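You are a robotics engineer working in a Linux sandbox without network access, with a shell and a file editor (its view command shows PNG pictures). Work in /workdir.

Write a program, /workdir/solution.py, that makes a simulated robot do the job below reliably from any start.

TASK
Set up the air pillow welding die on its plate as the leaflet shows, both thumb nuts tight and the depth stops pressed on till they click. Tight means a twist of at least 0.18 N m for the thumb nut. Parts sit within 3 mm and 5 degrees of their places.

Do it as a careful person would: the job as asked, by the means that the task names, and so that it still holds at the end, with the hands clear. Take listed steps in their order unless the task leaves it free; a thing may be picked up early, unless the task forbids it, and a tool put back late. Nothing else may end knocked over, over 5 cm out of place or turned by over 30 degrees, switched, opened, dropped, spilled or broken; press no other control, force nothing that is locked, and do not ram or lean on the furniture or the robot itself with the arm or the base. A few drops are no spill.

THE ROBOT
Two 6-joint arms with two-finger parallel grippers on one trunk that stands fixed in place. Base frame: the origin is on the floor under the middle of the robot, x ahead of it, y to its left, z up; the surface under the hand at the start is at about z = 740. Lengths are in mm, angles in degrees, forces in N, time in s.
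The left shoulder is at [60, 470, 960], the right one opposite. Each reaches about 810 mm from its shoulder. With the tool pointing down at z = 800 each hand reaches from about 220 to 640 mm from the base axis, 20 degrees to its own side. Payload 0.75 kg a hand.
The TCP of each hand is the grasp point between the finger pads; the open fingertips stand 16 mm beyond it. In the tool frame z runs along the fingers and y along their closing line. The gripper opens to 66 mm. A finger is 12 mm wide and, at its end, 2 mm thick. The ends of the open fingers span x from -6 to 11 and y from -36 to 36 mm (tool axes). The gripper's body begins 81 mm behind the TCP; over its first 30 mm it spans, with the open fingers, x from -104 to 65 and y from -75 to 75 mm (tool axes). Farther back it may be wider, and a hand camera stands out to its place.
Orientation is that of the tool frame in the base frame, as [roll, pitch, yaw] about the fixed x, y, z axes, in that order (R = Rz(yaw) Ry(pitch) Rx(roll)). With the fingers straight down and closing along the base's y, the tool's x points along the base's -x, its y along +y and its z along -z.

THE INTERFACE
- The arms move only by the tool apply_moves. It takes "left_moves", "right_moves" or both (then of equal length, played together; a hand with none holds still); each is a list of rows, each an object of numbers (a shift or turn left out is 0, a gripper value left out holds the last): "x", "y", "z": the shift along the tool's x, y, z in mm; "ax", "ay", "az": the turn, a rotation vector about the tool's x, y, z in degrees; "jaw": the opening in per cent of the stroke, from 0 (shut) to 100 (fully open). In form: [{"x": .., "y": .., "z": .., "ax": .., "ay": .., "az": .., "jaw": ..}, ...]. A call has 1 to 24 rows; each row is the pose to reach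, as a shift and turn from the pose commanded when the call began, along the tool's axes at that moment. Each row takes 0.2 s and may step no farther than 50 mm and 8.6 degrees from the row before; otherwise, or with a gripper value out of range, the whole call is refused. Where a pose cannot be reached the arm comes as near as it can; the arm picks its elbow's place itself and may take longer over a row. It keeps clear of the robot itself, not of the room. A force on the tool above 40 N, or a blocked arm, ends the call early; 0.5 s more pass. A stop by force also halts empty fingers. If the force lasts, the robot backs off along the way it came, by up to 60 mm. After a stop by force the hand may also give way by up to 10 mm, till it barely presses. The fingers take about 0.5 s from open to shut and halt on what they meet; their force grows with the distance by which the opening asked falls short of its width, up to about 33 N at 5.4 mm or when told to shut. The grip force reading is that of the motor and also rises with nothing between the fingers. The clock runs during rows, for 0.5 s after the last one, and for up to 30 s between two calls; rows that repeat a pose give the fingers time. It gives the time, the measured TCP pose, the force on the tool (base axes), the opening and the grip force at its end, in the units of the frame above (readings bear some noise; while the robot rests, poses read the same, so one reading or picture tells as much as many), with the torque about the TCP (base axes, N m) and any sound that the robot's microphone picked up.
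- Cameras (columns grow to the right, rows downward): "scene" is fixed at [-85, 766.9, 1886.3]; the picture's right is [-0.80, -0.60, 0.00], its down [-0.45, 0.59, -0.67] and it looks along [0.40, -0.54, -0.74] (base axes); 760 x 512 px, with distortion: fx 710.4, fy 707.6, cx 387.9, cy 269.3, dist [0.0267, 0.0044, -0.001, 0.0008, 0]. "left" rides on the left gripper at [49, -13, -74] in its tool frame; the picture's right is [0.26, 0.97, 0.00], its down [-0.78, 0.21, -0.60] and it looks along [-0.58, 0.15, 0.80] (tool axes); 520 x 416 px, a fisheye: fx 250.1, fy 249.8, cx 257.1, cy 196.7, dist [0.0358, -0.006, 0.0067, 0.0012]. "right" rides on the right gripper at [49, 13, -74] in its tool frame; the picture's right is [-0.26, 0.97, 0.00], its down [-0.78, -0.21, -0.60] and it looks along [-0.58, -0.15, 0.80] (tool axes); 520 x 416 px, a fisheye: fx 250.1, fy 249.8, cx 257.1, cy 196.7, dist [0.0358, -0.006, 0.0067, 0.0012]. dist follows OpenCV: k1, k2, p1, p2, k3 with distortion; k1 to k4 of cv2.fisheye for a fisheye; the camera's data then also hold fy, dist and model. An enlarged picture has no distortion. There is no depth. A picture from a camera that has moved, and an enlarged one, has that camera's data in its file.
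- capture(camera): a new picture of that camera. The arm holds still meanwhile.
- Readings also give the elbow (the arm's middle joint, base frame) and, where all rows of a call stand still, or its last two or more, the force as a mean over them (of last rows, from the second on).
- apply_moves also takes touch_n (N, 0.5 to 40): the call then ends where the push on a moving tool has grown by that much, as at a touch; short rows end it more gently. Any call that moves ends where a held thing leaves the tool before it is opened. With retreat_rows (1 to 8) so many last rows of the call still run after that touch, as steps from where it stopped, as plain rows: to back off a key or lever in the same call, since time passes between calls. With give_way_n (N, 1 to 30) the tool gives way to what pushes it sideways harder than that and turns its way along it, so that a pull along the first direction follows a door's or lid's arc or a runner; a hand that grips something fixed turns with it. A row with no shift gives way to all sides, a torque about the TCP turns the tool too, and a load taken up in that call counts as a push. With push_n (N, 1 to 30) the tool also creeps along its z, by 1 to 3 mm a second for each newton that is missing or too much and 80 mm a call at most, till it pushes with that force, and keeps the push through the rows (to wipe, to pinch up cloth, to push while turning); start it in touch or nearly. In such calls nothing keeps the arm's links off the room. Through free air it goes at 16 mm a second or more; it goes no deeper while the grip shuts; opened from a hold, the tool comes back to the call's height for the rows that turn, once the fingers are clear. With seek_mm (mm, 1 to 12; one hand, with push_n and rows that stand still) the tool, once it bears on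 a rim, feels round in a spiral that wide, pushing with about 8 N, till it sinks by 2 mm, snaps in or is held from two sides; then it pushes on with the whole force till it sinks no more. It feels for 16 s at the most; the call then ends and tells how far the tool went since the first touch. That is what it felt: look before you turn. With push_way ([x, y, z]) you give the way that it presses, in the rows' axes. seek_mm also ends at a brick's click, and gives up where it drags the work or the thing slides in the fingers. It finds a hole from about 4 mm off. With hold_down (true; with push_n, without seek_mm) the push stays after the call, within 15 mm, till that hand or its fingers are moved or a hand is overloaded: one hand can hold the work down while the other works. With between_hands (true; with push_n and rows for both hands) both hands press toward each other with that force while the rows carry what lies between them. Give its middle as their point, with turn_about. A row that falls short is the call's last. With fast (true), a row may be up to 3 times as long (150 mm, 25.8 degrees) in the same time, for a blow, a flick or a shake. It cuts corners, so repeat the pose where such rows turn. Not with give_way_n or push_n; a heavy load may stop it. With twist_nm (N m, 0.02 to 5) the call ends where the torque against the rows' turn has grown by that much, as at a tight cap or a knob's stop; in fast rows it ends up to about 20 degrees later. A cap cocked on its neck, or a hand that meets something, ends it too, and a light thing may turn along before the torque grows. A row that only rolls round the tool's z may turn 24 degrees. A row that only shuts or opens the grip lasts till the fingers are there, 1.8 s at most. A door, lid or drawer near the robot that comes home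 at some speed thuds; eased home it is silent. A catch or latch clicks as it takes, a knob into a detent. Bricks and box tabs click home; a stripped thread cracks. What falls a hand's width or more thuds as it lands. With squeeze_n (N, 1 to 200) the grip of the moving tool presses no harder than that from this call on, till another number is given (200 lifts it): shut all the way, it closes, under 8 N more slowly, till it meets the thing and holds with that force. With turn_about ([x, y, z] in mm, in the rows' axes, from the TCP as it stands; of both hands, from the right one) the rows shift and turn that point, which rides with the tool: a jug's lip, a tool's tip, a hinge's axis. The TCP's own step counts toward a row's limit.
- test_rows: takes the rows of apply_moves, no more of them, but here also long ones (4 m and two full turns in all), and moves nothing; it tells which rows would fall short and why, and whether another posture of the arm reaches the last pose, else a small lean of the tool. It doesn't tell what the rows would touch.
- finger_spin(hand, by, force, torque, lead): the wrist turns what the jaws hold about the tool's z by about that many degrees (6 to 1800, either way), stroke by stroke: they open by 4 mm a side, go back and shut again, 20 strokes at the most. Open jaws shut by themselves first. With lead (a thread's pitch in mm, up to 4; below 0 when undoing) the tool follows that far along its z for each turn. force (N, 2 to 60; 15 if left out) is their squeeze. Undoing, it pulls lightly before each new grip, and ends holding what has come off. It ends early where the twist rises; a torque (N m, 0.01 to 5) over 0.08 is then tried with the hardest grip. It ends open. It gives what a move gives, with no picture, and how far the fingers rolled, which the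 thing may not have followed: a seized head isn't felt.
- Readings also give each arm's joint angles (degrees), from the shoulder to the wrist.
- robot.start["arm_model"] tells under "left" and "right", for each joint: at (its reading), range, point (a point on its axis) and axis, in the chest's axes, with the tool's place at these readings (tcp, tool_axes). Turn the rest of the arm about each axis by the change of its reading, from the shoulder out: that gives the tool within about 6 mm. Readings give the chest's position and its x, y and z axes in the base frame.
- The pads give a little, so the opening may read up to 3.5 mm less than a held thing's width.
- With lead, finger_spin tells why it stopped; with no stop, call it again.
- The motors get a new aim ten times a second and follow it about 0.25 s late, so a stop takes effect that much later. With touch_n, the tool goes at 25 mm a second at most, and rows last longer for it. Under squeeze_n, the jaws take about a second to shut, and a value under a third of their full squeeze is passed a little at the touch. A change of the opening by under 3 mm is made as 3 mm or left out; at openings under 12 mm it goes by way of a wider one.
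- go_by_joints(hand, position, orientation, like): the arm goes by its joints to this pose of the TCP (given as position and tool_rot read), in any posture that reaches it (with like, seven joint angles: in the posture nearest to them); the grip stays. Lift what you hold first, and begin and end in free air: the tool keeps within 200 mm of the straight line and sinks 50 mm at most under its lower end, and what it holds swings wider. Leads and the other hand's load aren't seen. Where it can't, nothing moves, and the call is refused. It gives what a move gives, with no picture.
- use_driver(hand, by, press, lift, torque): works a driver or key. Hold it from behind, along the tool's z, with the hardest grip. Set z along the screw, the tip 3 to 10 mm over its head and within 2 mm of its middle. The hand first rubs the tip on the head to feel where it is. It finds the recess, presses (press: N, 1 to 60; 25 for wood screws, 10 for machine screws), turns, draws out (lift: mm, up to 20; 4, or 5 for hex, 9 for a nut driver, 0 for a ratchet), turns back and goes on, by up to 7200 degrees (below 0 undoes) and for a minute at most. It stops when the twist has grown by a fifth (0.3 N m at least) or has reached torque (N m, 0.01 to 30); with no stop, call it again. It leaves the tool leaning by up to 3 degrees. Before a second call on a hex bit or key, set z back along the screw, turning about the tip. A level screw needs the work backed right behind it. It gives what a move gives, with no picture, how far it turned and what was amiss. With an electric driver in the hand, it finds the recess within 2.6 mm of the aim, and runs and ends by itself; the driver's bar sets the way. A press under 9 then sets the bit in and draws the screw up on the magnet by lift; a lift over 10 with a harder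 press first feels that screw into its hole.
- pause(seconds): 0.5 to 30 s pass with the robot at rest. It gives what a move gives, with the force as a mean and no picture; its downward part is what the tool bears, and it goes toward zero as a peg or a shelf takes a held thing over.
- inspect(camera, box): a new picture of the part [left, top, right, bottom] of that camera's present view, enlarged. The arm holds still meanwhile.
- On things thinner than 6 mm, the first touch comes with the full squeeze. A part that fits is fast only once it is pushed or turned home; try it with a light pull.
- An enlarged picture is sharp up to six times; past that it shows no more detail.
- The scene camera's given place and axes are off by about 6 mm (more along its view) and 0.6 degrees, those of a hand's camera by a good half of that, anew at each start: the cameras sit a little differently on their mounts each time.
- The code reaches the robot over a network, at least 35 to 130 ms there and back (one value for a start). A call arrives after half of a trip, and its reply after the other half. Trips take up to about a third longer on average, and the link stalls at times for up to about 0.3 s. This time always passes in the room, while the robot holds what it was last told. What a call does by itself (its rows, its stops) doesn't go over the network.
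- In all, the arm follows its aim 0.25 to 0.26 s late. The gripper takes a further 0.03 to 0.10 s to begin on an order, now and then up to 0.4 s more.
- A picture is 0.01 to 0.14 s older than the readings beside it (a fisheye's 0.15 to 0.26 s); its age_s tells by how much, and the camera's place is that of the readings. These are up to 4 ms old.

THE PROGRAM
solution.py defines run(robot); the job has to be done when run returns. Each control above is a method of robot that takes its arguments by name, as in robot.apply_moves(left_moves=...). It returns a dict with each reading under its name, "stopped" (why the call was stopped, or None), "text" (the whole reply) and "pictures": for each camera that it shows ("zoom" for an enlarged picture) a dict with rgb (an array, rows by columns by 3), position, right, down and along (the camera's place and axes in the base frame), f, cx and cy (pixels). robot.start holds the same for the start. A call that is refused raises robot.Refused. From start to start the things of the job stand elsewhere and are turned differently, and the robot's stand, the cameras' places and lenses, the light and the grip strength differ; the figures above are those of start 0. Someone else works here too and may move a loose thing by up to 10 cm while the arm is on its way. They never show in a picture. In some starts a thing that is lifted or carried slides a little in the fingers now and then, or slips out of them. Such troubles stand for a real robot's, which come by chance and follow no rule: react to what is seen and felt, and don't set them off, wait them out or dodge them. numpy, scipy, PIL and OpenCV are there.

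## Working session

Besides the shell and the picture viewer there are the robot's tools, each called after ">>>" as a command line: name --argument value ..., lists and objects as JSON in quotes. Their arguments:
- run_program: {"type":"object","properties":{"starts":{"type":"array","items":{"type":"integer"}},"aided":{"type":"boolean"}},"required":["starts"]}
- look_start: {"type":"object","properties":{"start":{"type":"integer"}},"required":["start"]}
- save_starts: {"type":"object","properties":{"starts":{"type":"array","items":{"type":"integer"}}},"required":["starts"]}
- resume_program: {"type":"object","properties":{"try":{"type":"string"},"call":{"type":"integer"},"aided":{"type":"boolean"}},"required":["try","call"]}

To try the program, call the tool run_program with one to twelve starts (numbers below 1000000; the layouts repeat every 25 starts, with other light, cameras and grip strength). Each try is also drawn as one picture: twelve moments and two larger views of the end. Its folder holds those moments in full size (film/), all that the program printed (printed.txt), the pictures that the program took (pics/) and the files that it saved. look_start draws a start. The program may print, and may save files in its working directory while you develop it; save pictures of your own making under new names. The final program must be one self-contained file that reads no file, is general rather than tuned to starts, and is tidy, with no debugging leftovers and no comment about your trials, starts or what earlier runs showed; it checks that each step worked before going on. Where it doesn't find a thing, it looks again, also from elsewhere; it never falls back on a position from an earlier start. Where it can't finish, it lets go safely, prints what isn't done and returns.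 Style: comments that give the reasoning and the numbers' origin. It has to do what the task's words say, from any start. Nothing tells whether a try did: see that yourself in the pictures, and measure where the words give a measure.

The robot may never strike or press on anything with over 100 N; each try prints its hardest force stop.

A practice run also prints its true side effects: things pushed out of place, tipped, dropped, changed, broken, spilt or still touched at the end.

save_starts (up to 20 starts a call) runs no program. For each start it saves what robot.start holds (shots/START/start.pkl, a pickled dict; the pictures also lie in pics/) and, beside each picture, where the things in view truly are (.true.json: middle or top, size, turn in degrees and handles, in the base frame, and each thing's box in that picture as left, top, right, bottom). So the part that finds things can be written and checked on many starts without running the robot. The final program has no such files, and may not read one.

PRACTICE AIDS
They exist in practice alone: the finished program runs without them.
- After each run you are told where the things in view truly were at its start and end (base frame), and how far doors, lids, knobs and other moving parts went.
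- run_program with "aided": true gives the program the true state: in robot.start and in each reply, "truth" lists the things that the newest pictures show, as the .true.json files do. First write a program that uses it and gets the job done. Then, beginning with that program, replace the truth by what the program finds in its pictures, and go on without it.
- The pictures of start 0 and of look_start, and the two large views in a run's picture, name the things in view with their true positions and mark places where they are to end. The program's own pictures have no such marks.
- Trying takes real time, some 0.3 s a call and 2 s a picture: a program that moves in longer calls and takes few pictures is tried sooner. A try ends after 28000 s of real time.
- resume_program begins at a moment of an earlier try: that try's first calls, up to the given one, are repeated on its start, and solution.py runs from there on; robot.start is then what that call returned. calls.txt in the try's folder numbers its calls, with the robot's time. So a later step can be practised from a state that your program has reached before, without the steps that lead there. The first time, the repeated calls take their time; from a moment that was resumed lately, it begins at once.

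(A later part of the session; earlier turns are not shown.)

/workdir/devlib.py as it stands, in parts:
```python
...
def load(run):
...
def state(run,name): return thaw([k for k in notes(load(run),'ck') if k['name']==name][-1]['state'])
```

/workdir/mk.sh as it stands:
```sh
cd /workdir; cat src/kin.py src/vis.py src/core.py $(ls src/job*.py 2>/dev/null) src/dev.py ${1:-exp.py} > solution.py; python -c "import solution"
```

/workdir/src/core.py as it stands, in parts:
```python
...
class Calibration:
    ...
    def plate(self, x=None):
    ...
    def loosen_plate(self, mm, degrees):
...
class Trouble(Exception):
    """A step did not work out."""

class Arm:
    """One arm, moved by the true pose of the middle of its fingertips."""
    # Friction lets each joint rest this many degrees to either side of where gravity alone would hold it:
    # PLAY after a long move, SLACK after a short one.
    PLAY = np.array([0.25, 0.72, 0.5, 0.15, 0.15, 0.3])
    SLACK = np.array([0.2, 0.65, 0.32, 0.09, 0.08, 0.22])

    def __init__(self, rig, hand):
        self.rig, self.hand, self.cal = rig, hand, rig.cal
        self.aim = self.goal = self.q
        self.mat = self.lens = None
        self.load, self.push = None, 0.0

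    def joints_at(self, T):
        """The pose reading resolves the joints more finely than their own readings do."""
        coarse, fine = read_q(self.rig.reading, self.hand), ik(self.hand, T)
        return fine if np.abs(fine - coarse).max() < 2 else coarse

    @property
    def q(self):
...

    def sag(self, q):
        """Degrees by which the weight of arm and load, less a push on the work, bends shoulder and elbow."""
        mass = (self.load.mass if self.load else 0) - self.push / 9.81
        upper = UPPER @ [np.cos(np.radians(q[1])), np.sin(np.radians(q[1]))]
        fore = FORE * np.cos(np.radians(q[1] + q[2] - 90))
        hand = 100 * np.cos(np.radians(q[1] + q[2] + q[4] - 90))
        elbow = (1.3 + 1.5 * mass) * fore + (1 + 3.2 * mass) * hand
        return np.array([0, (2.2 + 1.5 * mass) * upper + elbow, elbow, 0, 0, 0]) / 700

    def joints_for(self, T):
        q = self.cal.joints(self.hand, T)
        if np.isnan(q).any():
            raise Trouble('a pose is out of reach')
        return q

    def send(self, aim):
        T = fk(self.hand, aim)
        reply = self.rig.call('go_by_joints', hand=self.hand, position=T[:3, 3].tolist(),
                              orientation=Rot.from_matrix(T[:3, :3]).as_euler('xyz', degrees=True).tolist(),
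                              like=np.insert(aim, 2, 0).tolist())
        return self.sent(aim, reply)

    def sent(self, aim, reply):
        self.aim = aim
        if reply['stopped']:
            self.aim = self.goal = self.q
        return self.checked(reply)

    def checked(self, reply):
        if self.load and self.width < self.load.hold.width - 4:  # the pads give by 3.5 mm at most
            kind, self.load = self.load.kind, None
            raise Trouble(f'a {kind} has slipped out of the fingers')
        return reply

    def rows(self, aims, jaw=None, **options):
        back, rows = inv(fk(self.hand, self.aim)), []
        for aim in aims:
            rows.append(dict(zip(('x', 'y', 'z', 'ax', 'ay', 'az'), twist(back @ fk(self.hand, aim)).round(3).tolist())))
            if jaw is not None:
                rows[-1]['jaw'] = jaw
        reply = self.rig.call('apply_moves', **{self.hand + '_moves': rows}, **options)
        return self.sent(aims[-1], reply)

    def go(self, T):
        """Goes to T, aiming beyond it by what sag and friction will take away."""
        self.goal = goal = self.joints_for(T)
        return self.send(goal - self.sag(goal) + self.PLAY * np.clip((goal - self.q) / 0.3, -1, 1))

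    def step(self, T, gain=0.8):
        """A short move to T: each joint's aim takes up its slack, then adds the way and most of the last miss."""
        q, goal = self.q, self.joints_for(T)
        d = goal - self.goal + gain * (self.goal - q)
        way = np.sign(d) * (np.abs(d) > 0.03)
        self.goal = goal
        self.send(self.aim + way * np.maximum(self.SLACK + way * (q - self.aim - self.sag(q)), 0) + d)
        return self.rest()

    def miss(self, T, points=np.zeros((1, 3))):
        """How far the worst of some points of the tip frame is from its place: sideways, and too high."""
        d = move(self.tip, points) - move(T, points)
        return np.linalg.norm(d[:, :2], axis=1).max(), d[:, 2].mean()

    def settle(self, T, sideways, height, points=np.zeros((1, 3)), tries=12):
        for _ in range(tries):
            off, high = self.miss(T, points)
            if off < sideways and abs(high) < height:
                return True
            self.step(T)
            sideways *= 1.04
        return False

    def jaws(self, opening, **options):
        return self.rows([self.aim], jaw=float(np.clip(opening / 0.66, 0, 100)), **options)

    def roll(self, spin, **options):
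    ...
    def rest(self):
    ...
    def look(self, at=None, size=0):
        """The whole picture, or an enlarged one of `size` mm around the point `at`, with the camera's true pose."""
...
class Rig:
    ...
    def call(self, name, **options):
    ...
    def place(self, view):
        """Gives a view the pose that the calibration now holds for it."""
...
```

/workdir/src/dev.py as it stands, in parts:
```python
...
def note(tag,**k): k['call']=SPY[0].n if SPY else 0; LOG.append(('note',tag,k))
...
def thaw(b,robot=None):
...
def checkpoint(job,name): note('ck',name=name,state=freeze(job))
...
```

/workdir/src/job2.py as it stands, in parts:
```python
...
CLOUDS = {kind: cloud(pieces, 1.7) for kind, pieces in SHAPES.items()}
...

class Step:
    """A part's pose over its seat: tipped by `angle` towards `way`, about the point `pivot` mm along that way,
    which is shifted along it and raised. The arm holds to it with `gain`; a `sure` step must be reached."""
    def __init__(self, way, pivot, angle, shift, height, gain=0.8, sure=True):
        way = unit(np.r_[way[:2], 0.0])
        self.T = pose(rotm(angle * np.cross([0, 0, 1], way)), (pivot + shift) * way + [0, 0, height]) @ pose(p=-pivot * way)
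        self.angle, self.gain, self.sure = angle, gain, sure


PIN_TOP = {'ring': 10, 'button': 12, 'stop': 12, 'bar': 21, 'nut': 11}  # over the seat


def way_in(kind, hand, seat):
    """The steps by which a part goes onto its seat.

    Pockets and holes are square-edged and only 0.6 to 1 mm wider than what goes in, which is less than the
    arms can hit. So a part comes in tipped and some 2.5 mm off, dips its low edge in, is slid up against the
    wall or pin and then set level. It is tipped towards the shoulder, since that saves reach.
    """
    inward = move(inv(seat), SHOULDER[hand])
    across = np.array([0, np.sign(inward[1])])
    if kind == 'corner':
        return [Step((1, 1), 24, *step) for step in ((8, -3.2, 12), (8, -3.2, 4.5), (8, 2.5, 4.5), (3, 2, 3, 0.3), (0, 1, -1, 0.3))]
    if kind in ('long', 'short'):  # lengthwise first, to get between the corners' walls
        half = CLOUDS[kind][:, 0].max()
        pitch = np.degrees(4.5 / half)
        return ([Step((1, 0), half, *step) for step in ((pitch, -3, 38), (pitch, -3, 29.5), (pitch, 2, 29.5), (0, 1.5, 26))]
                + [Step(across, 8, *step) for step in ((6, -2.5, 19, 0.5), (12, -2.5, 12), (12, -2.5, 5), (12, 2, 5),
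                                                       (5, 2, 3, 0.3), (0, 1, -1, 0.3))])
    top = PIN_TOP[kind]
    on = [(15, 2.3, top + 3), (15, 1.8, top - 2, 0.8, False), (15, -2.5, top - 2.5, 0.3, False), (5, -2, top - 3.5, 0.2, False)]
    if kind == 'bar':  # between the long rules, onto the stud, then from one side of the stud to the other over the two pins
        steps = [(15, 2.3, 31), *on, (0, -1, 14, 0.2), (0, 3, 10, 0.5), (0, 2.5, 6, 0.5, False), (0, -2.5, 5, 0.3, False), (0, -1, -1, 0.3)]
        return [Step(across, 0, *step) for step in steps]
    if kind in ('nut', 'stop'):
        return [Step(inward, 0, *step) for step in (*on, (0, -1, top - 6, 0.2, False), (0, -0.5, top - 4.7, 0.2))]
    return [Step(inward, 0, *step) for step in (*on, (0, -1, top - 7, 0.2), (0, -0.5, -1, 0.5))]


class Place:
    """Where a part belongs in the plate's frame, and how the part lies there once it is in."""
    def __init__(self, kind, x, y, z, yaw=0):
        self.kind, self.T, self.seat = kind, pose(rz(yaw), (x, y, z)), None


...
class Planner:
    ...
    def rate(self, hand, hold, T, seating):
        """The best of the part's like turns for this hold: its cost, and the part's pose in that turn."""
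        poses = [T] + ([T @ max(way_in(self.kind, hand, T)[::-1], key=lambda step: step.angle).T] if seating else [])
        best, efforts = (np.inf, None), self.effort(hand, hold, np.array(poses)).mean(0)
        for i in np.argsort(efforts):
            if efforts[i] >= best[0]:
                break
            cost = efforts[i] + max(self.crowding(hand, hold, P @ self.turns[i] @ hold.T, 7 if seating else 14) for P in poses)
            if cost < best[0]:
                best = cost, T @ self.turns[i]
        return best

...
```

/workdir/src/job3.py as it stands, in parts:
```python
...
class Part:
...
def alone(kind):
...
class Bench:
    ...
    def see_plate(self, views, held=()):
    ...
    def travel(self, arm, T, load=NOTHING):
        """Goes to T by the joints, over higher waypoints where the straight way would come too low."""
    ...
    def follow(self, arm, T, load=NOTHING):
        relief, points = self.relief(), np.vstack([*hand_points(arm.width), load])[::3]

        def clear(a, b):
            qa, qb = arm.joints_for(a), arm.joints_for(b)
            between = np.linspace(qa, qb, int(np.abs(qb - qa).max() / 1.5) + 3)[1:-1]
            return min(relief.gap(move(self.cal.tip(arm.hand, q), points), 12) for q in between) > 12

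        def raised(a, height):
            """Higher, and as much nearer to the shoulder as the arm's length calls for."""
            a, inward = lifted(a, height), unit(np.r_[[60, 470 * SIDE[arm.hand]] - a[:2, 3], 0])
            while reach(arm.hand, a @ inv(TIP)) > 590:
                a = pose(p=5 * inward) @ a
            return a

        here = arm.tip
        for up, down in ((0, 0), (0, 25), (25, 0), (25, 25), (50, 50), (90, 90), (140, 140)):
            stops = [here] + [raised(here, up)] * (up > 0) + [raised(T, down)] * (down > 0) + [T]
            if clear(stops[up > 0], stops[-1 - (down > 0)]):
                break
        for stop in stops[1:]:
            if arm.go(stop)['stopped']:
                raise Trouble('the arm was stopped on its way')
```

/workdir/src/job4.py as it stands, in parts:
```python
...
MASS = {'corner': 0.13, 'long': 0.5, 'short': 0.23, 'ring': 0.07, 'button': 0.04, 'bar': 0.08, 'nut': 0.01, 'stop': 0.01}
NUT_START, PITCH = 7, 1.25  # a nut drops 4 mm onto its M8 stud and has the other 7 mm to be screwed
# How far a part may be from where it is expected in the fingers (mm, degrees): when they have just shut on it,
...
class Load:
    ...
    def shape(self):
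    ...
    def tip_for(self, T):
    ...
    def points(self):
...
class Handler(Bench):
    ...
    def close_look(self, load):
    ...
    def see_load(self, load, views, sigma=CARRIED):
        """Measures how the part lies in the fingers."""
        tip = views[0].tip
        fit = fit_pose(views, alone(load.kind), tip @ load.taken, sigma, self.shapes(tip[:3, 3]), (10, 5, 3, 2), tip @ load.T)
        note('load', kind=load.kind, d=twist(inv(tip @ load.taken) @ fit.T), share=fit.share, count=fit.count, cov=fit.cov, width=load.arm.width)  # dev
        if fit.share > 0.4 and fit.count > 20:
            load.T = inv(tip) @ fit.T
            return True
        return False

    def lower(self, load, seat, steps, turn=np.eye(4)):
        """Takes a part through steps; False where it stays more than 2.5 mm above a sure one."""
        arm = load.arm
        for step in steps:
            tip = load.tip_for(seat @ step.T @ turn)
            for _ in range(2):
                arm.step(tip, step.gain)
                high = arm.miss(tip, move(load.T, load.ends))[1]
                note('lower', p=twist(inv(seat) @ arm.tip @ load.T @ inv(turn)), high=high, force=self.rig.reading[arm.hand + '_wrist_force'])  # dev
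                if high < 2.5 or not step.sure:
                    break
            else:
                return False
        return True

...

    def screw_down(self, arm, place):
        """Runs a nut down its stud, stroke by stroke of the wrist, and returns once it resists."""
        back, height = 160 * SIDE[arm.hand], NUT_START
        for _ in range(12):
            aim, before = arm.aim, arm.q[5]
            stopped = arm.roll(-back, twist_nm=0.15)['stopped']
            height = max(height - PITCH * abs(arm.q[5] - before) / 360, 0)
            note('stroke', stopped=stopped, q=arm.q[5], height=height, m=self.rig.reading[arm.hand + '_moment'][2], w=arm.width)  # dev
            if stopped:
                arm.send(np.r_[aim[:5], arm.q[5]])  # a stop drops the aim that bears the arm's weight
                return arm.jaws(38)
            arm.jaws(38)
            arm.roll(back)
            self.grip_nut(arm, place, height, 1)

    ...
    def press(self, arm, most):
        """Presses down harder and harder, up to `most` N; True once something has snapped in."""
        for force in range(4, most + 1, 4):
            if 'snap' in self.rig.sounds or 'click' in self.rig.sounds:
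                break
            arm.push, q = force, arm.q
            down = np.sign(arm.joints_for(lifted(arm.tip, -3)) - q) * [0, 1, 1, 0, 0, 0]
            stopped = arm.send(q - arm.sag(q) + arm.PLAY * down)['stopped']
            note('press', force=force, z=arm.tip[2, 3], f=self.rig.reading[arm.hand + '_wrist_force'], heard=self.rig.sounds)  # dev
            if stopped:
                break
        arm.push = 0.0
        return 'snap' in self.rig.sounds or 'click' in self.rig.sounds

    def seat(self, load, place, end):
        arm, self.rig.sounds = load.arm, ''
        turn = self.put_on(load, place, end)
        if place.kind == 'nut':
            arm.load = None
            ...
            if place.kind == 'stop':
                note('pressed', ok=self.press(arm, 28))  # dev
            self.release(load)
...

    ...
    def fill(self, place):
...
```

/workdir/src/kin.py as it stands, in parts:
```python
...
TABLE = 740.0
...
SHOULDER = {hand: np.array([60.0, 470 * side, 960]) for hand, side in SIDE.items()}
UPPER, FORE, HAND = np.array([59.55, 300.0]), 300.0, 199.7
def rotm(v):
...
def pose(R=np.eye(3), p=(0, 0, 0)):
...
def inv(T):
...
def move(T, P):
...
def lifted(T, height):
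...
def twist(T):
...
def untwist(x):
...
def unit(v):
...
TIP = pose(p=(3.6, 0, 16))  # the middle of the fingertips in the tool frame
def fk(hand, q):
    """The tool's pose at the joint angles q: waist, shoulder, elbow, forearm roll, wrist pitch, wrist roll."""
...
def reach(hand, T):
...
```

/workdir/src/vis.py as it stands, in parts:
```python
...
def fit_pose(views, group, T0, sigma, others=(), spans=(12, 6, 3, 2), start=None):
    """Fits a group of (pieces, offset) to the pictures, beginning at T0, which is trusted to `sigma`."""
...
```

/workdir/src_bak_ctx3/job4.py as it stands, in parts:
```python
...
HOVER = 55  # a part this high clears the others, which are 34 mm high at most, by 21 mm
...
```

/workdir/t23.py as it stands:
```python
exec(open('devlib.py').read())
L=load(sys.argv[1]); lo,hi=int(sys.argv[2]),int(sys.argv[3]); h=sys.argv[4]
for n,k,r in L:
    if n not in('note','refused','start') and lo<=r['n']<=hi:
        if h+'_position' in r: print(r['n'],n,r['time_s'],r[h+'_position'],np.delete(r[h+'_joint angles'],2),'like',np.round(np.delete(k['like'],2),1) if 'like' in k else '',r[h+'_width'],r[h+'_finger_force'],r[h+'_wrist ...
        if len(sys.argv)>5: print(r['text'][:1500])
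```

```bash
cd /workdir && python ln.py 029_start3 press,lower,lined,load 1730 1830 | cut -c1-170; python ln.py 029_start3 lower,lined,load 360 443 | cut -c1-120 | sed 's/force=.*//'; grep -c . runs/029_start3/calls.txt; tail -3 runs/029_start3/calls.txt | cut -c1-300; ls runs/029_start3/film
```

```text
1733 load kind=stop d=[-1.3 -0.4 0.2 0.2 0.2 0.2] share=0.83 count=152 cov=[0.49 0.13 0.48 0.43 0.74 2.72] width=17.10
1741 load kind=stop d=[-0.1 -0. 0.2 -0.3 0.2 0. ] share=0.90 count=121 cov=[0.45 0.21 0.53 0.7  1.64 1.48] width=17.10
1747 lined d=[ 0.7 0.6 -0.9 0.1 -0.1 -0.3]
1749 lower p=[ -0.7 0.4 11.3 -10.4 -11.1 -0.2] high=1.26 force=(-4.60 3.20 2.90)
1751 lower p=[ 0. -0.2 8.5 -9.9 -10.8 0.2] high=-0.98 force=(-6.90 8.00 3.80)
1753 lower p=[ 0.3 -0.3 6.9 -3.2 -3.2 0.1] high=-1.57 force=(-6.80 6.70 1.60)
1755 lower p=[-0.3 -0.3 5.3 -0.2 0.1 0.1] high=-0.69 force=(-6.60 7.90 1.60)
1757 lower p=[-0.4 0.3 5.9 -0.1 0.2 -0.1] high=-1.39 force=(8.30 -8.90 -5.80)
1758 press force=4 z=769.23 f=(2.90 -2.20 3.40) heard=
1759 press force=8 z=766.62 f=(4.70 -7.30 7.90) heard=
1760 press force=12 z=766.42 f=(4.10 -5.80 15.30) heard=
1761 press force=16 z=766.33 f=(-0.90 0.60 17.40) heard=
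1762 press force=20 z=766.34 f=(-1.10 1.40 20.80) heard=
1763 press force=24 z=766.25 f=(0.70 -2.40 22.40) heard=
1764 press force=28 z=766.16 f=(2.30 -4.40 25.50) heard=
1785 load kind=stop d=[-1.1 0. 0.3 -0.2 0. -0.3] share=0.80 count=150 cov=[0.59 0.16 0.44 0.54 0.76 2.85] width=17.10
1793 load kind=stop d=[-0.2 0.1 0. -0.1 -0.1 -0. ] share=0.86 count=122 cov=[0.45 0.16 0.39 0.65 1.63 1.48] width=17.10
1799 lined d=[-0.2 -0.9 0.6 -0.2 -0.1 -0.1]
1801 lower p=[-0.2 -0.8 10.2 11.8 -9.9 -0. ] high=0.21 force=(-2.80 -2.10 3.70)
1803 lower p=[ 0.2 -0.5 8.6 11.4 -9.4 0.5] high=-0.86 force=(-6.80 -8.30 5.60)
1805 lower p=[ 0.3 -0.5 6.5 3.5 -3.3 0.8] high=-2.02 force=(-5.00 -4.90 2.80)
1807 lower p=[ 0.1 -1. 3.7 -0.4 -0.1 0.6] high=-2.32 force=(-5.40 -4.60 1.30)
1809 lower p=[-0.4 -1. 5.4 -0.4 0. 0.4] high=-1.91 force=(7.20 3.30 -4.50)
1810 press force=4 z=769.88 f=(1.50 1.70 4.10) heard=
1811 press force=8 z=767.98 f=(0.60 0.50 7.90) heard=
1812 press force=12 z=767.83 f=(0.70 0.30 13.70) heard=
1813 press force=16 z=767.69 f=(3.60 1.90 18.50) heard=
1814 press force=20 z=767.66 f=(4.70 2.20 20.80) heard=
1815 press force=24 z=767.62 f=(3.40 0.50 24.30) heard=
1816 press force=28 z=766.40 f=(2.60 0.90 24.30) heard=snap
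REFUSED it found no way there; nothing moved
367 load kind=corner d=[ 0.3 0.2 0.2 -0.6 0.7 2.2] share=0.76 count=248 cov=[0.18 0.13 0.45 0.31 0.46 0.22] width=6.50
375 load kind=corner d=[-0.1 0. -0.5 0.2 0.7 -0.4] share=0.70 count=231 cov=[0.22 0.14 0.58 0.34 0.61 0.24] width=6.50
379 lined d=[ 0.6 -0.5 -0.3 -0.3 -0.2 -0.2]
381 lower p=[-2.2 -2.3 7.9 -5.7 5.5 -0. ] high=0.02 
383 lower p=[ 0.7 0.1 8.3 -5.9 6.1 0.6] high=0.47 
385 lower p=[-0.4 1.2 7.6 -2.4 2.7 0.4] high=3.38 
387 lower p=[-0.5 0.9 7.3 -2.2 2.3 0.4] high=3.07 
392 load kind=corner d=[ 0. 0.1 -0.7 0.5 0.8 -0.5] share=0.82 count=269 cov=[0.2  0.13 0.54 0.29 0.55 0.23] width=6.50
398 lined d=[-0.4 -0.2 0.5 0. 0.1 -0.2]
400 lower p=[-2.4 -2.8 8.3 -5.9 5.7 -0.1] high=0.43 
402 lower p=[ 0.7 0.4 8.9 -5.7 5.9 0.1] high=1.05 
404 lower p=[-0.4 1.3 7.6 -2.2 2.6 -0. ] high=3.38 
406 lower p=[-0.5 1.2 7.6 -2.2 2.6 -0. ] high=3.38 
411 load kind=corner d=[ 0.1 0.1 -0.7 0.5 0.6 -0.5] share=0.72 count=237 cov=[0.22 0.14 0.57 0.33 0.67 0.23] width=6.50
417 lined d=[-0.1 -0.2 -0.1 -0. -0.1 -0.3]
419 lower p=[-2.8 -1.7 8.1 -5.6 5.8 -0. ] high=0.30 
421 lower p=[ 1.5 0.1 8.4 -5.8 5.7 0.2] high=0.60 
423 lower p=[ 0.2 1.5 7.6 -2.3 2.4 0.1] high=3.33 
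425 lower p=[ 0. 1.3 7.5 -2.3 2.4 0.1] high=3.23 
430 load kind=corner d=[ 0. 0.1 -0.7 0.6 0.8 -0.5] share=0.71 count=236 cov=[0.22 0.14 0.57 0.32 0.64 0.22] width=6.50
434 lined d=[ 0.7 0.6 -0.8 -0. -0.1 0.3]
436 lower p=[-3.3 -2.2 8.2 -5.9 6. 0.2] high=0.36 
438 lower p=[ 1.4 0.1 8.4 -5.8 5.8 0.2] high=0.55 
440 lower p=[-0. 1.3 7.5 -2.3 2.5 0.2] high=3.29 
442 lower p=[-0.1 1.2 7.4 -2.3 2.5 0.2] high=3.19 
REFUSED it found no way there; nothing moved
1828
1826 1829.2 s apply_moves
1827 1829.6 s capture
1828 1830.7 s apply_moves
00_0s.png
01_48s.png
02_113s.png
03_173s.png
04_265s.png
05_409s.png
06_623s.png
07_768s.png
08_945s.png
09_1162s.png
10_1509s.png
11_1831s.png
```

View /workdir/runs/029_start3/film.png

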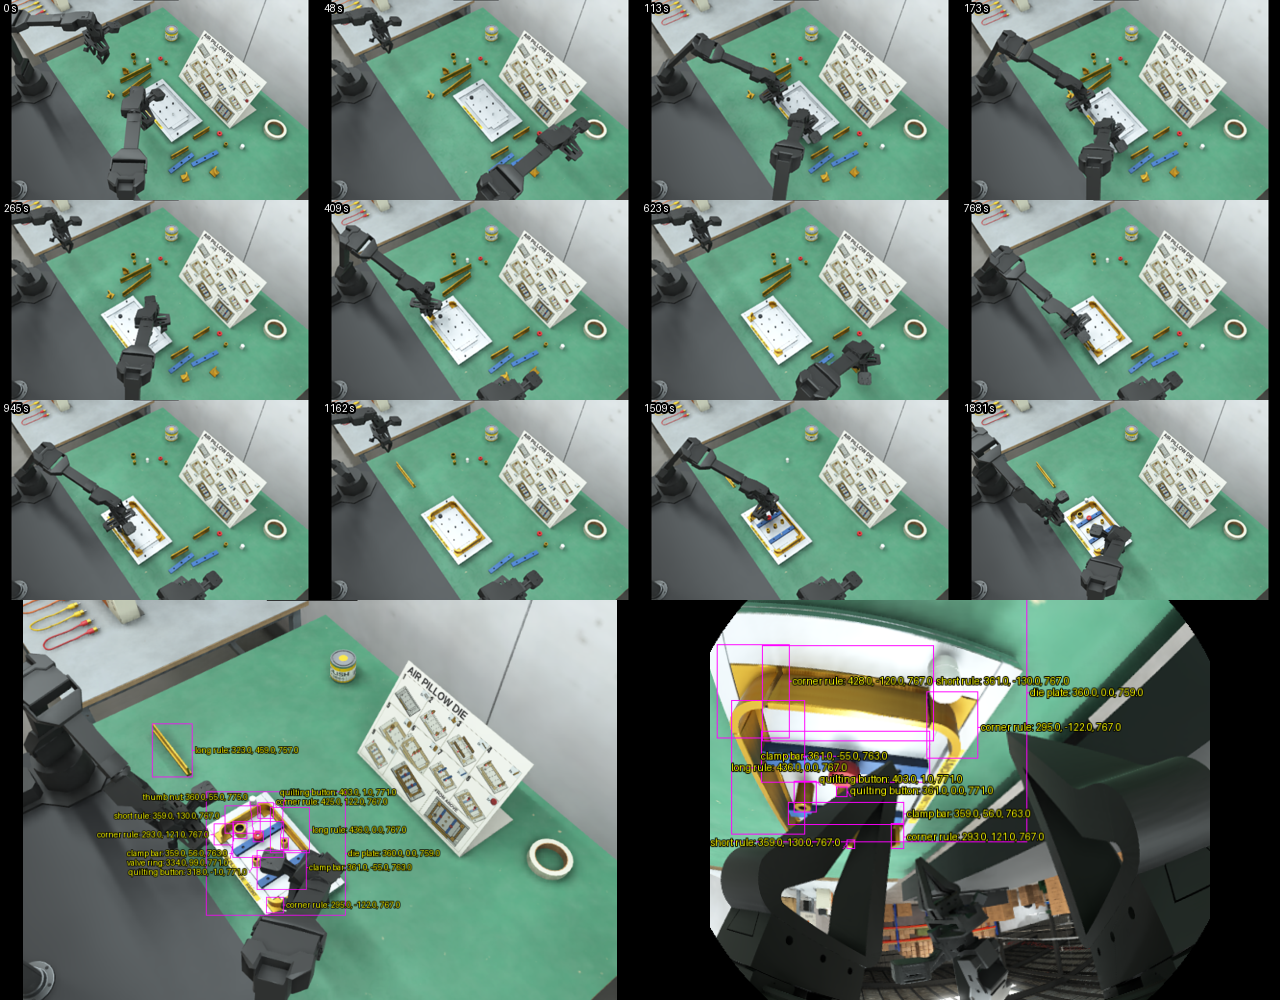

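```bash
cd /workdir && cat > t28.py <<'EOF'
exec(open('devlib.py').read())
A=np.load('fr.npy'); A=A[(A[:,-1]>95)&(A[:,-1]<190)&(A[:,0]==1)&(A[:,1]==1)]; ri,left,m,z=A[:,:4].T; q,dq,e,tau=A[:,4:10],A[:,10:16],A[:,16:22],A[:,22:28]
c=lambda a:np.cos(np.radians(a))
upper=UPPER[0]*c(q[:,1])+UPPER[1]*np.sin(np.radians(q[:,1])); fore=300*c(q[:,1]+q[:,2]-90); hand=100*c(q[:,1]+q[:,2]+q[:,4]-90)
el=(1.3+1.5*m)*fore+(1+3.2*m)*hand; sag=np.zeros_like(q); sag[:,1]=((2.2+1.5*m)*upper+el)/700; sag[:,2]=el/700
for i in range(len(A)): print(int(A[i,-1]),q[i].round(0),(e-sag)[i].round(2),tau[i].round(2))
EOF
python t28.py; python t23.py 029_start3 128 134 left
```

```text
97 [ 42.  48.  73.  -0.  58. 130.] [-1.35  1.2  -0.6  -0.39 -0.68 -0.33] [-2.26  1.77 -4.34 -0.72 -3.99 -0.07]
101 [ 42.  47.  74.  -0.  58. 131.] [-1.61  1.24 -0.5  -0.48 -1.05 -0.13] [-2.14  2.4  -3.7  -0.62 -3.78 -0.05]
105 [ 43.  47.  75.  -0.  57. 131.] [-1.99  1.57 -1.01 -0.49 -0.04 -0.37] [-2.38  2.14 -3.63 -0.77 -3.66  0.02]
109 [ 43.  46.  76.   0.  57. 131.] [-2.14  1.46 -0.53 -0.5  -0.71 -0.26] [-2.72  3.43 -2.79 -0.97 -3.5  -0.01]
113 [ 43.  45.  77.  -0.  56. 132.] [-2.41  1.54 -0.52 -0.22 -0.59 -0.16] [-2.74  2.97 -3.37 -0.75 -3.56  0.05]
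117 [ 44.  45.  78.  -0.  55. 132.] [-2.5   1.49 -0.41 -0.66 -0.49  0.02] [-2.7   2.84 -2.71 -0.83 -3.08  0.07]
121 [ 44.  44.  79.  -1.  55. 133.] [-2.48  1.54 -0.35 -1.18 -0.45  0.3 ] [-3.62  3.57 -2.92 -1.09 -3.47  0.03]
125 [ 45.  43.  81.  -0.  54. 133.] [-2.7   1.22 -0.04 -1.02 -0.9   0.01] [-3.21  3.25 -2.96 -1.02 -3.33  0.  ]
129 [ 45.  43.  82.  -0.  54. 133.] [-2.83  1.24 -0.32 -1.04 -0.99  0.07] [-3.94  2.76 -3.04 -1.2  -3.24  0.09]
133 [ 45.  43.  83.   0.  53. 134.] [-3.15  1.27 -0.66 -0.96 -0.25  0.17] [-3.68  2.27 -3.16 -1.33 -3.01 -0.05]
137 [ 46.  42.  84.  -0.  52. 134.] [-3.23  1.02 -0.38 -1.09 -0.55 -0.04] [-3.49  1.93 -2.64 -1.29 -2.61 -0.02]
141 [ 46.  41.  85.  -1.  52. 134.] [-3.35  0.97 -0.38 -0.52 -0.69 -0.01] [-4.06  1.49 -3.61 -1.02 -3.04  0.24]
145 [ 47.  41.  86.  -1.  52. 135.] [-3.31  0.85 -0.47 -1.17 -0.75  0.26] [-4.54  1.53 -3.69 -1.38 -3.12  0.07]
149 [ 47.  41.  86.  -0.  51. 135.] [-3.66  0.96 -0.87 -1.4  -0.15  0.37] [-4.21  1.13 -3.22 -1.38 -2.57 -0.01]
153 [ 47.  40.  88.  -0.  51. 136.] [-3.76  0.81 -0.64 -1.36 -0.43  0.01] [-4.68  1.15 -2.98 -1.52 -2.52  0.08]
157 [ 48.  40.  89.  -0.  51. 136.] [-3.68  0.62 -0.46 -1.46 -0.34  0.45] [-5.05  2.   -0.38 -1.54 -1.15  0.19]
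161 [ 48.  39.  89.  -0.  50. 136.] [-4.01  0.72 -0.79 -1.63 -0.02  0.57] [-5.49  0.64 -3.66 -1.71 -2.63  0.19]
165 [ 48.  39.  90.  -0.  49. 137.] [-4.09  0.5  -0.37 -1.57 -0.37  0.14] [-5.11  1.11 -1.62 -1.68 -1.66  0.06]
169 [ 49.  38.  91.  -1.  49. 138.] [-3.91  0.58 -0.41 -1.05 -0.51  0.41] [-4.94 -0.22 -2.84 -1.34 -1.98  0.3 ]
173 [ 50.  38.  92.  -1.  49. 138.] [-4.01  0.75 -0.79 -1.74 -0.07  0.73] [-4.82  0.1  -3.6  -1.61 -2.43  0.17]
177 [ 50.  37.  93.  -0.  48. 138.] [-4.31  0.44 -0.44 -1.52 -0.77  0.52] [-5.89  0.8  -2.9  -1.76 -2.18  0.22]
181 [ 51.  37.  94.  -1.  48. 139.] [-3.92  0.52 -0.28 -1.38 -0.85  0.77] [-5.61  0.82 -3.46 -1.44 -2.52  0.36]
185 [ 51.  36.  95.  -1.  47. 139.] [-4.14  0.73 -0.77 -1.75  0.11  0.61] [-5.47  0.72 -3.23 -1.81 -2.22  0.13]
189 [ 51.  36.  96.  -0.  47. 140.] [-4.29  0.61 -0.71 -1.47 -0.14  0.02] [-5.65  0.73 -2.67 -1.7  -2.08  0.15]
128 pause 131.3 [417.2, 116.7, 768.0] [ 44.7  43.3  81.2  -0.1  53.8 133. ] like  16.4 33.0 [14.3, -5.4, -10.3] [0.02, -0.14, 0.05]  
129 go_by_joints 132.0 [414.1, 116.9, 768.0] [ 45.   43.   81.8  -0.2  53.7 133.4] like [ 47.8  40.5  81.7   0.9  54.7 133.3] 16.4 32.9 [18.7, -7.7, -12.3] [0.07, -0.04, 0.08]  
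130 pause 133.1 [413.2, 117.1, 767.9] [ 45.   43.   81.9  -0.1  53.8 133.4] like  16.4 33.3 [16.7, -5.8, -11.9] [-0.08, -0.1, 0.09]  
131 go_by_joints 133.9 [412.5, 117.0, 767.9] [ 45.1  42.9  81.9  -0.1  53.8 133.4] like [ 47.2  41.1  81.5  -0.6  54.  137.3] 16.4 32.6 [14.2, -5.4, -10.4] [-0.11, -0.05, 0.09]  
132 pause 134.9 [411.6, 117.1, 768.1] [ 45.1  42.9  82.   -0.1  53.9 133.4] like  16.4 32.8 [15.3, -5.5, -11.9] [-0.1, -0.13, 0.16]  
133 go_by_joints 135.7 [410.9, 117.0, 768.2] [ 45.2  42.6  82.5   0.   53.3 133.4] like [ 48.4  40.1  82.8   1.   53.5 133.3] 16.4 33.0 [18.9, -6.2, -11.0] [0.31, 0.07, -0.03]  
134 pause 136.7 [410.2, 116.8, 768.2] [ 45.2  42.5  82.7   0.1  53.2 133.4] like  16.4 32.6 [16.4, -5.9, -10.5] [0.14, -0.04, -0.05]  
```

```bash
cd /workdir && cat > t28.py <<'EOF'
exec(open('devlib.py').read())
from scipy.optimize import least_squares
A=np.load('fr.npy'); A=A[((A[:,-1]>290)|(A[:,0]>2))&(A[:,3]>785)]; ri,left,m,z=A[:,:4].T; q,dq,e,tau=A[:,4:10],A[:,10:16],A[:,16:22],A[:,22:28]
def jp(h,q):
    p=(fk(h,q)@TIP)[:3,3]; return np.array([((fk(h,q+0.01*e)@TIP)[:3,3]-p)/np.radians(0.01)/1000 for e in np.eye(6)])
lev=np.array([-jp('left' if l else 'right',qq)[:,2] for l,qq in zip(left,q)])*9.81
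c=lambda a:np.cos(np.radians(a))
upper=UPPER[0]*c(q[:,1])+UPPER[1]*np.sin(np.radians(q[:,1])); fore=300*c(q[:,1]+q[:,2]-90); hand=100*c(q[:,1]+q[:,2]+q[:,4]-90)
el=1.3*fore+hand; own=np.zeros_like(q); own[:,1]=(2.2*upper+el)/700; own[:,2]=el/700
for j in (1,2):
    s=abs(dq[:,j])>0.25; sg=np.sign(dq[s,j])
    def f(w):
        sag=w[0]*own[s,j]+w[1]*m[s]*lev[s,j]+w[4]; return sag-sg*(w[2]+w[3]*sag+w[5]*np.minimum(abs(dq[s,j]),2))-e[s,j]
    r=least_squares(f,[1,.2,.5,.1,0,0],loss='soft_l1',f_scale=0.1); print(j,r.x.round(3),np.median(abs(r.fun))*1.48,s.sum(), np.percentile(own[s,j],[5,50,95]))
for j in (0,3,4,5):
    s=abs(dq[:,j])>0.25; sg=np.sign(dq[s,j])
    def f(w): return w[0]*lev[s,j]+w[1]*m[s]*lev[s,j]+w[3]-sg*(w[2]+w[4]*m[s])-e[s,j]
    r=least_squares(f,[0,.2,.5,0,0],loss='soft_l1',f_scale=0.1); print(j,r.x.round(3),np.median(abs(r.fun))*1.48,s.sum())
EOF
python t28.py; python ln.py 029_start3 lower,lined,load 735 800 | cut -c1-120 | sed 's/force=.*//'
```

```text
1 [ 1.16  0.24  0.33  0.35 -0.18 -0.  ] 0.12666426747806284 611 [0.97 1.27 1.46]
2 [ 1.1   0.22  0.28 -0.05 -0.08  0.11] 0.2043068363944981 617 [0.41 0.5  0.56]
0 [ 0.   -0.17  0.24  0.02 -0.13] 0.11357953363141346 331
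3 [ 0.23  0.66 -0.01  0.01  0.23] 0.17057245570976878 503
4 [0.11 0.71 0.03 0.02 0.09] 0.21379278257121057 755
5 [-12.84  20.05   0.19  -0.02   0.17] 0.20838269736759507 524
740 load kind=long d=[-0.1 0.2 0.1 0.8 0.3 -0.2] share=0.62 count=225 cov=[1.35 0.08 0.55 0.22 0.51 0.11] width=5.60
748 load kind=long d=[-0. -0.2 2.6 0.6 1.4 0.3] share=0.74 count=243 cov=[0.5  0.12 1.28 0.17 0.76 0.15] width=5.60
750 lined d=[-0.6 -0.3 -1.1 0. 0.2 -0. ]
752 lower p=[-3.1 0.5 35. -0.1 2.7 -0.2] high=0.99 
754 lower p=[ 2.2 1.7 31. 0.3 2.3 0.1] high=-2.95 
756 lower p=[ 1.3 0.1 27.2 -0.2 0.2 -0. ] high=1.20 
758 lower p=[ 0.3 -1.3 16.8 -5.9 -0.1 -0.2] high=-3.04 
760 lower p=[ -0.1 -3.3 13.6 -12. 0. 0.3] high=-0.06 
762 lower p=[ -1.6 -2.9 10.8 -12.4 0.3 -0.2] high=4.15 
764 lower p=[ -1.3 -2.5 9.2 -12.3 0.2 -0.3] high=2.55 
769 load kind=long d=[-0. 0.1 2.2 0.8 3.1 0.6] share=0.84 count=281 cov=[0.5  0.12 1.25 0.14 0.74 0.14] width=5.60
773 lined d=[-0.1 -0. -0.2 -0.1 -0.1 -0. ]
775 lower p=[-2.2 -0.5 34.8 -0.1 2.4 0.1] high=0.84 
777 lower p=[ 0.8 1.3 31.5 -0. 2.6 -0.1] high=-2.46 
779 lower p=[ 1.5 -0.2 27.2 0. 0.3 -0.2] high=1.20 
781 lower p=[ 0.2 -1.3 17.3 -5.9 -0.2 0.2] high=-2.51 
783 lower p=[ -0.1 -2.2 13.2 -11.9 0. 0.3] high=-0.42 
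785 lower p=[ 0. -2.1 8.9 -12.2 0. -0.2] high=2.22 
787 lower p=[ -0.1 -2.1 8.8 -12.2 0.1 -0. ] high=2.11 
789 lower p=[-0.1 0.4 3.8 -4.9 -0.1 -0.1] high=0.09 
791 lower p=[-1.2 0.2 1.9 0. 0.3 -0. ] high=2.89 
793 lower p=[-1.2 0.2 1.8 0. 0.3 -0. ] high=2.79 
798 load kind=long d=[ 0. -0.2 3.1 0.7 2.1 0.4] share=0.82 count=274 cov=[0.5  0.18 1.69 0.15 1.12 0.2 ] width=5.60
REFUSED it found no way there; nothing moved
```

```bash
cd /workdir && cp -r src src_bak_ctx4 && python - <<'EOF'
import re
p='src/core.py'; s=open(p).read()
a=s.index('class Arm:'); b=s.index('    def joints_at(self, T):')
s=s[:a]+'''class Arm:
    """One arm, moved by the true pose of the middle of its fingertips."""
    GIVE = np.array([0.72, 0.24, 0.22, 0.7, 0.7, 2.0])  # degrees by which each joint yields to 1 N m

    def __init__(self, rig, hand):
        self.rig, self.hand, self.cal = rig, hand, rig.cal
        self.aim = self.goal = self.q
        self.mat = self.lens = self.load = None
        self.force = np.zeros(3)

'''+s[b:]
a=s.index('    def sag(self, q):'); b=s.index('    def joints_for(self, T):')
s=s[:a]+'''    def sag(self, q):
        """Degrees by which the joints yield to the weight of arm and load, and to the work that the tip pushes on."""
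        at = lambda q: (fk(self.hand, q) @ TIP)[:3, 3] / 1000
        levers = np.array([at(q + 0.01 * e) - at(q) for e in np.eye(6)]) / np.radians(0.01)
        upper = UPPER @ [np.cos(np.radians(q[1])), np.sin(np.radians(q[1]))]
        fore = FORE * np.cos(np.radians(q[1] + q[2] - 90))
        # The hand weighs like 0.25 kg at the tip, and the links add their own share.
        weight = 9.81 * (0.25 + (self.load.mass if self.load else 0))
        links = [0, 0.0031 * upper + 0.0016 * fore - 0.18, 0.0015 * fore - 0.08, 0, 0, 0]
        return links - self.GIVE * (levers @ (self.force + [0, 0, weight]))

    def play(self, q):
        """Degrees by which friction lets each joint rest to either side of that; the shoulder's grows with its load."""
        return np.array([0.24, 0.33 + 0.35 * abs(self.sag(q)[1]), 0.32, 0.08, 0.08, 0.22])

'''+s[b:]
a=s.index('    def send(self, aim):'); b=s.index('    def sent(self, aim, reply):')
s=s[:a]+'''    def send(self, aim):
        T = fk(self.hand, aim)
        try:
            reply = self.rig.call('go_by_joints', hand=self.hand, position=T[:3, 3].tolist(),
                                  orientation=Rot.from_matrix(T[:3, :3]).as_euler('xyz', degrees=True).tolist(),
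                                  like=np.insert(aim, 2, 0).tolist())
        except self.rig.robot.Refused:  # as it is for a wide turn of the wrist
            return self.rows(self.between(self.aim, aim, 45))
        return self.sent(aim, reply)

    def between(self, a, b, pace):
        """Joint angles from a to b, in rows of at most `pace` mm and 8 degrees."""
        poses = [fk(self.hand, q) for q in np.linspace(a, b, 9)]
        steps = np.array([twist(inv(P) @ Q) for P, Q in zip(poses, poses[1:])]).reshape(-1, 2, 3)
        count = 8 * (np.linalg.norm(steps, axis=2) / [pace, 8]).max()
        return list(np.linspace(a, b, int(count) + 2)[1:])

'''+s[b:]
a=s.index('    def rows(self, aims'); b=s.index('    def miss(self, T')
s=s[:a]+'''    def rows(self, aims, jaw=None, **options):
        """Plays joint angles as rows, in calls short enough to turn the tool by less than half a turn."""
        while True:
            back, rows = inv(fk(self.hand, self.aim)), []
            for aim in aims[:22]:
                rows.append(dict(zip(('x', 'y', 'z', 'ax', 'ay', 'az'), twist(back @ fk(self.hand, aim)).round(3).tolist())))
                if jaw is not None:
                    rows[-1]['jaw'] = jaw
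            reply = self.sent(aim, self.rig.call('apply_moves', **{self.hand + '_moves': rows}, **options))
            aims = aims[22:]
            if reply['stopped'] or not len(aims):
                return reply

    def go(self, T):
        """Goes to T, aiming beyond it by what sag and friction will take away."""
        self.goal = goal = self.joints_for(T)
        self.force = np.zeros(3)
        return self.send(goal - self.sag(goal) + (self.play(goal) + [0, 0, 0.18, 0, 0, 0.08]) * np.clip((goal - self.q) / 0.3, -1, 1))

    def step(self, T, gain=0.8):
        """A short move to T: each joint's aim takes up its slack, then adds the way and most of the last miss."""
        q, goal = self.q, self.joints_for(T)
        d = goal - self.goal + gain * (self.goal - q)
        way = np.sign(d) * (np.abs(d) > 0.03)
        self.goal = goal
        self.send(self.aim + way * np.maximum(0.87 * self.play(q) + way * (q - self.aim - self.sag(q)), 0) + d)
        return self.rest()

    def glide(self, stops, pace=4):
        """Moves through stops, each a pose and a force to push with there.

        Every joint takes up its slack in a row of its own before it has to move, or the tip would swerve.
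        """
        aims, here = [self.aim], self.q - self.sag(self.q)
        for T, self.force in stops:
            self.goal = self.joints_for(T)
            there = self.goal - self.sag(self.goal)
            slack = self.play(self.goal) * np.clip((there - here) / 0.1, -1, 1)
            aims += self.between(aims[-1], here + slack, 45) + self.between(here + slack, there + slack, pace)
            here = there
        return self.rows(aims[1:] + aims[-1:])

'''+s[b:]
open(p,'w').write(s)
p='src/job2.py'; s=open(p).read()
a=s.index('class Step:'); b=s.index('class Place:')
s=s[:a]+'''class Step:
    """A part's pose over its seat: tipped by `angle` towards `way`, about the point `pivot` mm along that way,
    which is shifted along it and raised. The hand pushes along the way and downward with so many newtons."""
    def __init__(self, way, pivot, angle, shift, height, along=0.0, down=0.0):
        way = unit(np.r_[way[:2], 0.0])
        self.T = pose(rotm(angle * np.cross([0, 0, 1], way)), (pivot + shift) * way + [0, 0, height]) @ pose(p=-pivot * way)
        self.angle, self.force = angle, along * way - [0, 0, down]


PIN_TOP = {'ring': 10, 'button': 12, 'stop': 12, 'bar': 21, 'nut': 11}  # over the seat


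def way_in(kind, hand, seat):
    """The stages by which a part goes onto its seat. Each is a list of steps, the first of which is in free air.

    Pockets and holes are square-edged and only 0.6 to 1 mm wider than what goes in, which is less than the
    arms can hit. So a part comes in tipped and some 2.5 mm off, dips its low edge in, is pushed up against the
    wall or pin and then set level. It is tipped towards the shoulder, since that saves reach.
    """
    inward = move(inv(seat), SHOULDER[hand])
    across = np.array([0, np.sign(inward[1])])
    stage = lambda way, pivot, *steps: [Step(way, pivot, *step) for step in steps]
    level = (4, 0.5, 1.5, 3, 4), (0, 0.3, 0, 1.5, 5)
    if kind == 'corner':
        return [stage((1, 1), 24, (10, -3.2, 12), (10, -3.2, 3.5, 0, 1.5), (10, 0.5, 3, 4, 1.5), *level)]
    if kind in ('long', 'short'):  # lengthwise first, to get between the corners' walls
        half = CLOUDS[kind][:, 0].max()
        pitch = np.degrees(5.5 / half)
        return [stage((1, 0), half, (pitch, -3.5, 38), (pitch, -3.5, 29.5), (pitch, 1, 29.5, 2), (0, 1, 27, 1, 2), (0, 0, 19)),
                stage(across, 8, (12, -2.5, 12), (12, -2.5, 5, 0, 1.5), (12, 0.5, 4.5, 4, 1.5), *level)]
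    top = PIN_TOP[kind]
    on = (15, 2.3, top + 3), (15, 2.3, top - 0.5, 0, 1.5), (15, 0, top - 2, -2.5, 1.5), (5, 0, top - 3, -1.5, 2.5)
    if kind == 'bar':  # between the long rules, onto the stud, then from one side of the stud to the other over the two pins
        return [stage(across, 0, (15, 2.3, 31), *on, (0, 0, 14, -0.5, 1), (0, 0.5, 10, 2), (0, 0.5, 8, 2, 2), (0, -0.5, 7, -3, 2), (0, 0, 0, 0, 4))]
    return [stage(inward, 0, *on, (0, 0, top - 4, -0.5, 3), *[(0, 0, 0, 0, 3)] * (kind in ('ring', 'button')))]


'''+s[b:]
s=s.replace("max(way_in(self.kind, hand, T)[::-1], key=lambda step: step.angle).T","max(way_in(self.kind, hand, T)[-1][::-1], key=lambda step: step.angle).T")
open(p,'w').write(s)
EOF
cat > t31.py <<'EOF'
exec(open('devlib.py').read())
A=np.load('fr.npy'); A=A[((A[:,-1]>290)|(A[:,0]>2))&(A[:,3]>785)]; ri,left,m,z=A[:,:4].T; q,dq,e,tau=A[:,4:10],A[:,10:16],A[:,16:22],A[:,22:28]
b=state('029_start3','p0'); R=[]
class Ld: pass
for l,mm,qq,d,ee in zip(left,m,q,dq,e):
    a=b.arms['left' if l else 'right']; a.force=np.zeros(3); a.load=Ld(); a.load.mass=mm
    R.append(np.where(abs(d)>0.25,ee-a.sag(qq)+a.play(qq)*np.sign(d),np.nan))
R=np.array(R); print(np.nanmedian(R,0),np.nanmedian(abs(R-np.nanmedian(R,0)),0)*1.48); print(np.nanmedian(R[m>0.3],0))
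t=time.time(); [a.sag(qq) for _ in range(100)]; print(time.time()-t)
EOF
python t31.py
```

```text
[ 0.03 -0.01  0.    0.    0.01 -0.01] [0.12 0.13 0.23 0.19 0.23 0.21]
[ 0.05 -0.   -0.    0.   -0.   -0.04]
0.15535759925842285
```

```bash
cd /workdir && python - <<'EOF'
p='src/job4.py'; s=open(p).read()
a=s.index('    def lower(self, load'); b=s.index('    def screw_down(')
s=s[:a]+'''    def lower(self, load, seat, stages, turn=np.eye(4)):
        """Takes a part through the stages; returns how far it stays above the end of the last one that it came to."""
        arm, ends = load.arm, move(load.T, load.ends)
        for first, *steps in stages:
            tip = load.tip_for(seat @ first.T @ turn)
            if arm.miss(tip)[1] > 5:
                arm.glide([(tip, np.zeros(3))])
            arm.settle(tip, 1.2, 2, ends, tries=8)
            note('lined', d=twist(inv(tip @ load.T) @ arm.tip @ load.T))  # dev
            stops = [(load.tip_for(seat @ step.T @ turn), seat[:3, :3] @ step.force) for step in steps]
            arm.glide(stops)
            high = arm.miss(stops[-1][0], ends)[1]
            note('lower', p=twist(inv(seat) @ arm.tip @ load.T @ inv(turn)), high=high, force=self.rig.reading[arm.hand + '_wrist_force'])  # dev
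            if high > 5:
                break
        return high

    def release(self, load):
        arm = load.arm
        arm.load = None
        arm.go(arm.tip)  # takes the strain off the joints, or the hand would spring aside as it opens
        arm.jaws(max(arm.width + 7, 13))
        tip = arm.tip
        arm.step(lifted(tip, 14))
        arm.go(lifted(tip, HOVER))

    def set_down(self, load, T):
        arm = load.arm
        self.travel(arm, lifted(load.tip_for(T), HOVER), load.points())
        arm.glide([(lifted(load.tip_for(T), 10), np.zeros(3))], 15)
        arm.glide([(load.tip_for(T), np.array([0, 0, -2]))])
        part = Part(load.kind, arm.tip @ load.T)
        part.T[2, 3] = TABLE
        self.release(load)
        self.loose.append(part)
        return part

    def put_on(self, load, place, end):
        arm, turn = load.arm, inv(self.cal.plate() @ place.T) @ end
        stages = way_in(place.kind, arm.hand, self.cal.plate() @ place.T)
        start = lambda: load.tip_for(self.cal.plate() @ place.T @ stages[0][0].T @ turn)
        self.travel(arm, lifted(load.tip_for(end), HOVER), load.points())
        arm.rest()
        self.see_plate([arm.look()], load.shape())
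        for attempt in range(TRIALS + 4):
            arm.go(lifted(start(), 2))
            arm.rest()
            views = self.close_look(load)
            self.see_plate(views, load.shape())
            self.see_load(load, views)
            off = RNG.uniform(-1, 1, 6) * [1, 1, 1, 0, 0, 0.3] * (attempt < TRIALS)  # dev
            high = self.lower(load, self.cal.plate() @ place.T @ untwist(off), stages, turn)
            note('trial', kind=place.kind, hand=arm.hand, off=off, high=high + off[2], p=twist(inv(self.cal.plate() @ place.T) @ arm.tip @ load.T @ inv(turn)))  # dev
            if attempt >= TRIALS and high < (2.5 if place.kind in ('nut', 'stop') else 5):
                return turn
            self.cal.loosen_plate(1, 0.3)
            arm.glide([(arm.tip, np.zeros(3)), (lifted(arm.tip, (start() @ load.T - arm.tip @ load.T)[2, 3] + 3), np.zeros(3))], 8)
        raise Trouble(f'a {place.kind} does not go in')

'''+s[b:]
s=s.replace("""            arm.push, q = force, arm.q
            down = np.sign(arm.joints_for(lifted(arm.tip, -3)) - q) * [0, 1, 1, 0, 0, 0]
            stopped = arm.send(q - arm.sag(q) + arm.PLAY * down)['stopped']
""","""            stopped = arm.glide([(arm.tip, np.array([0, 0, -force]))])['stopped']
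""").replace("        arm.push = 0.0\n","").replace("self.press(arm, 28)","self.press(arm, 40)")
s=s.replace("""        fit = fit_pose(views, alone(load.kind), tip @ load.taken, sigma,""","""        if load.kind in ('long', 'short'):  # seen end on, a rule shows neither its height nor its lean
            sigma = np.minimum(sigma, [9, 9, 0.3, 0.3, 9, 9])
        fit = fit_pose(views, alone(load.kind), tip @ load.taken, sigma,""")
s=s.replace("NUT_START, PITCH =","TRIALS, RNG = 0, np.random.default_rng(0)  # dev\nNUT_START, PITCH =")
open(p,'w').write(s)
p='src/job3.py'; s=open(p).read()
s=s.replace("""        for stop in stops[1:]:
            if arm.go(stop)['stopped']:""","""        for stop in stops[1:]:
            if (arm.glide([(stop, np.zeros(3))], 25) if arm.load else arm.go(stop))['stopped']:""")
open(p,'w').write(s)
EOF
cat > exp.py <<'EOF'
def exp(robot):
    global TRIALS
    b=thaw(STATE,robot); b.rig.reading=robot.start
    for a in b.arms.values(): a.force=np.zeros(3)
    TRIALS=6
    for i,pl in enumerate(b.places[:5]):
        while pl.seat is None: b.fill(pl)
        checkpoint(b,f'p{i}')
EOF
python res.py 029_start3 p0
```

```text
029_start3 355 36924
```

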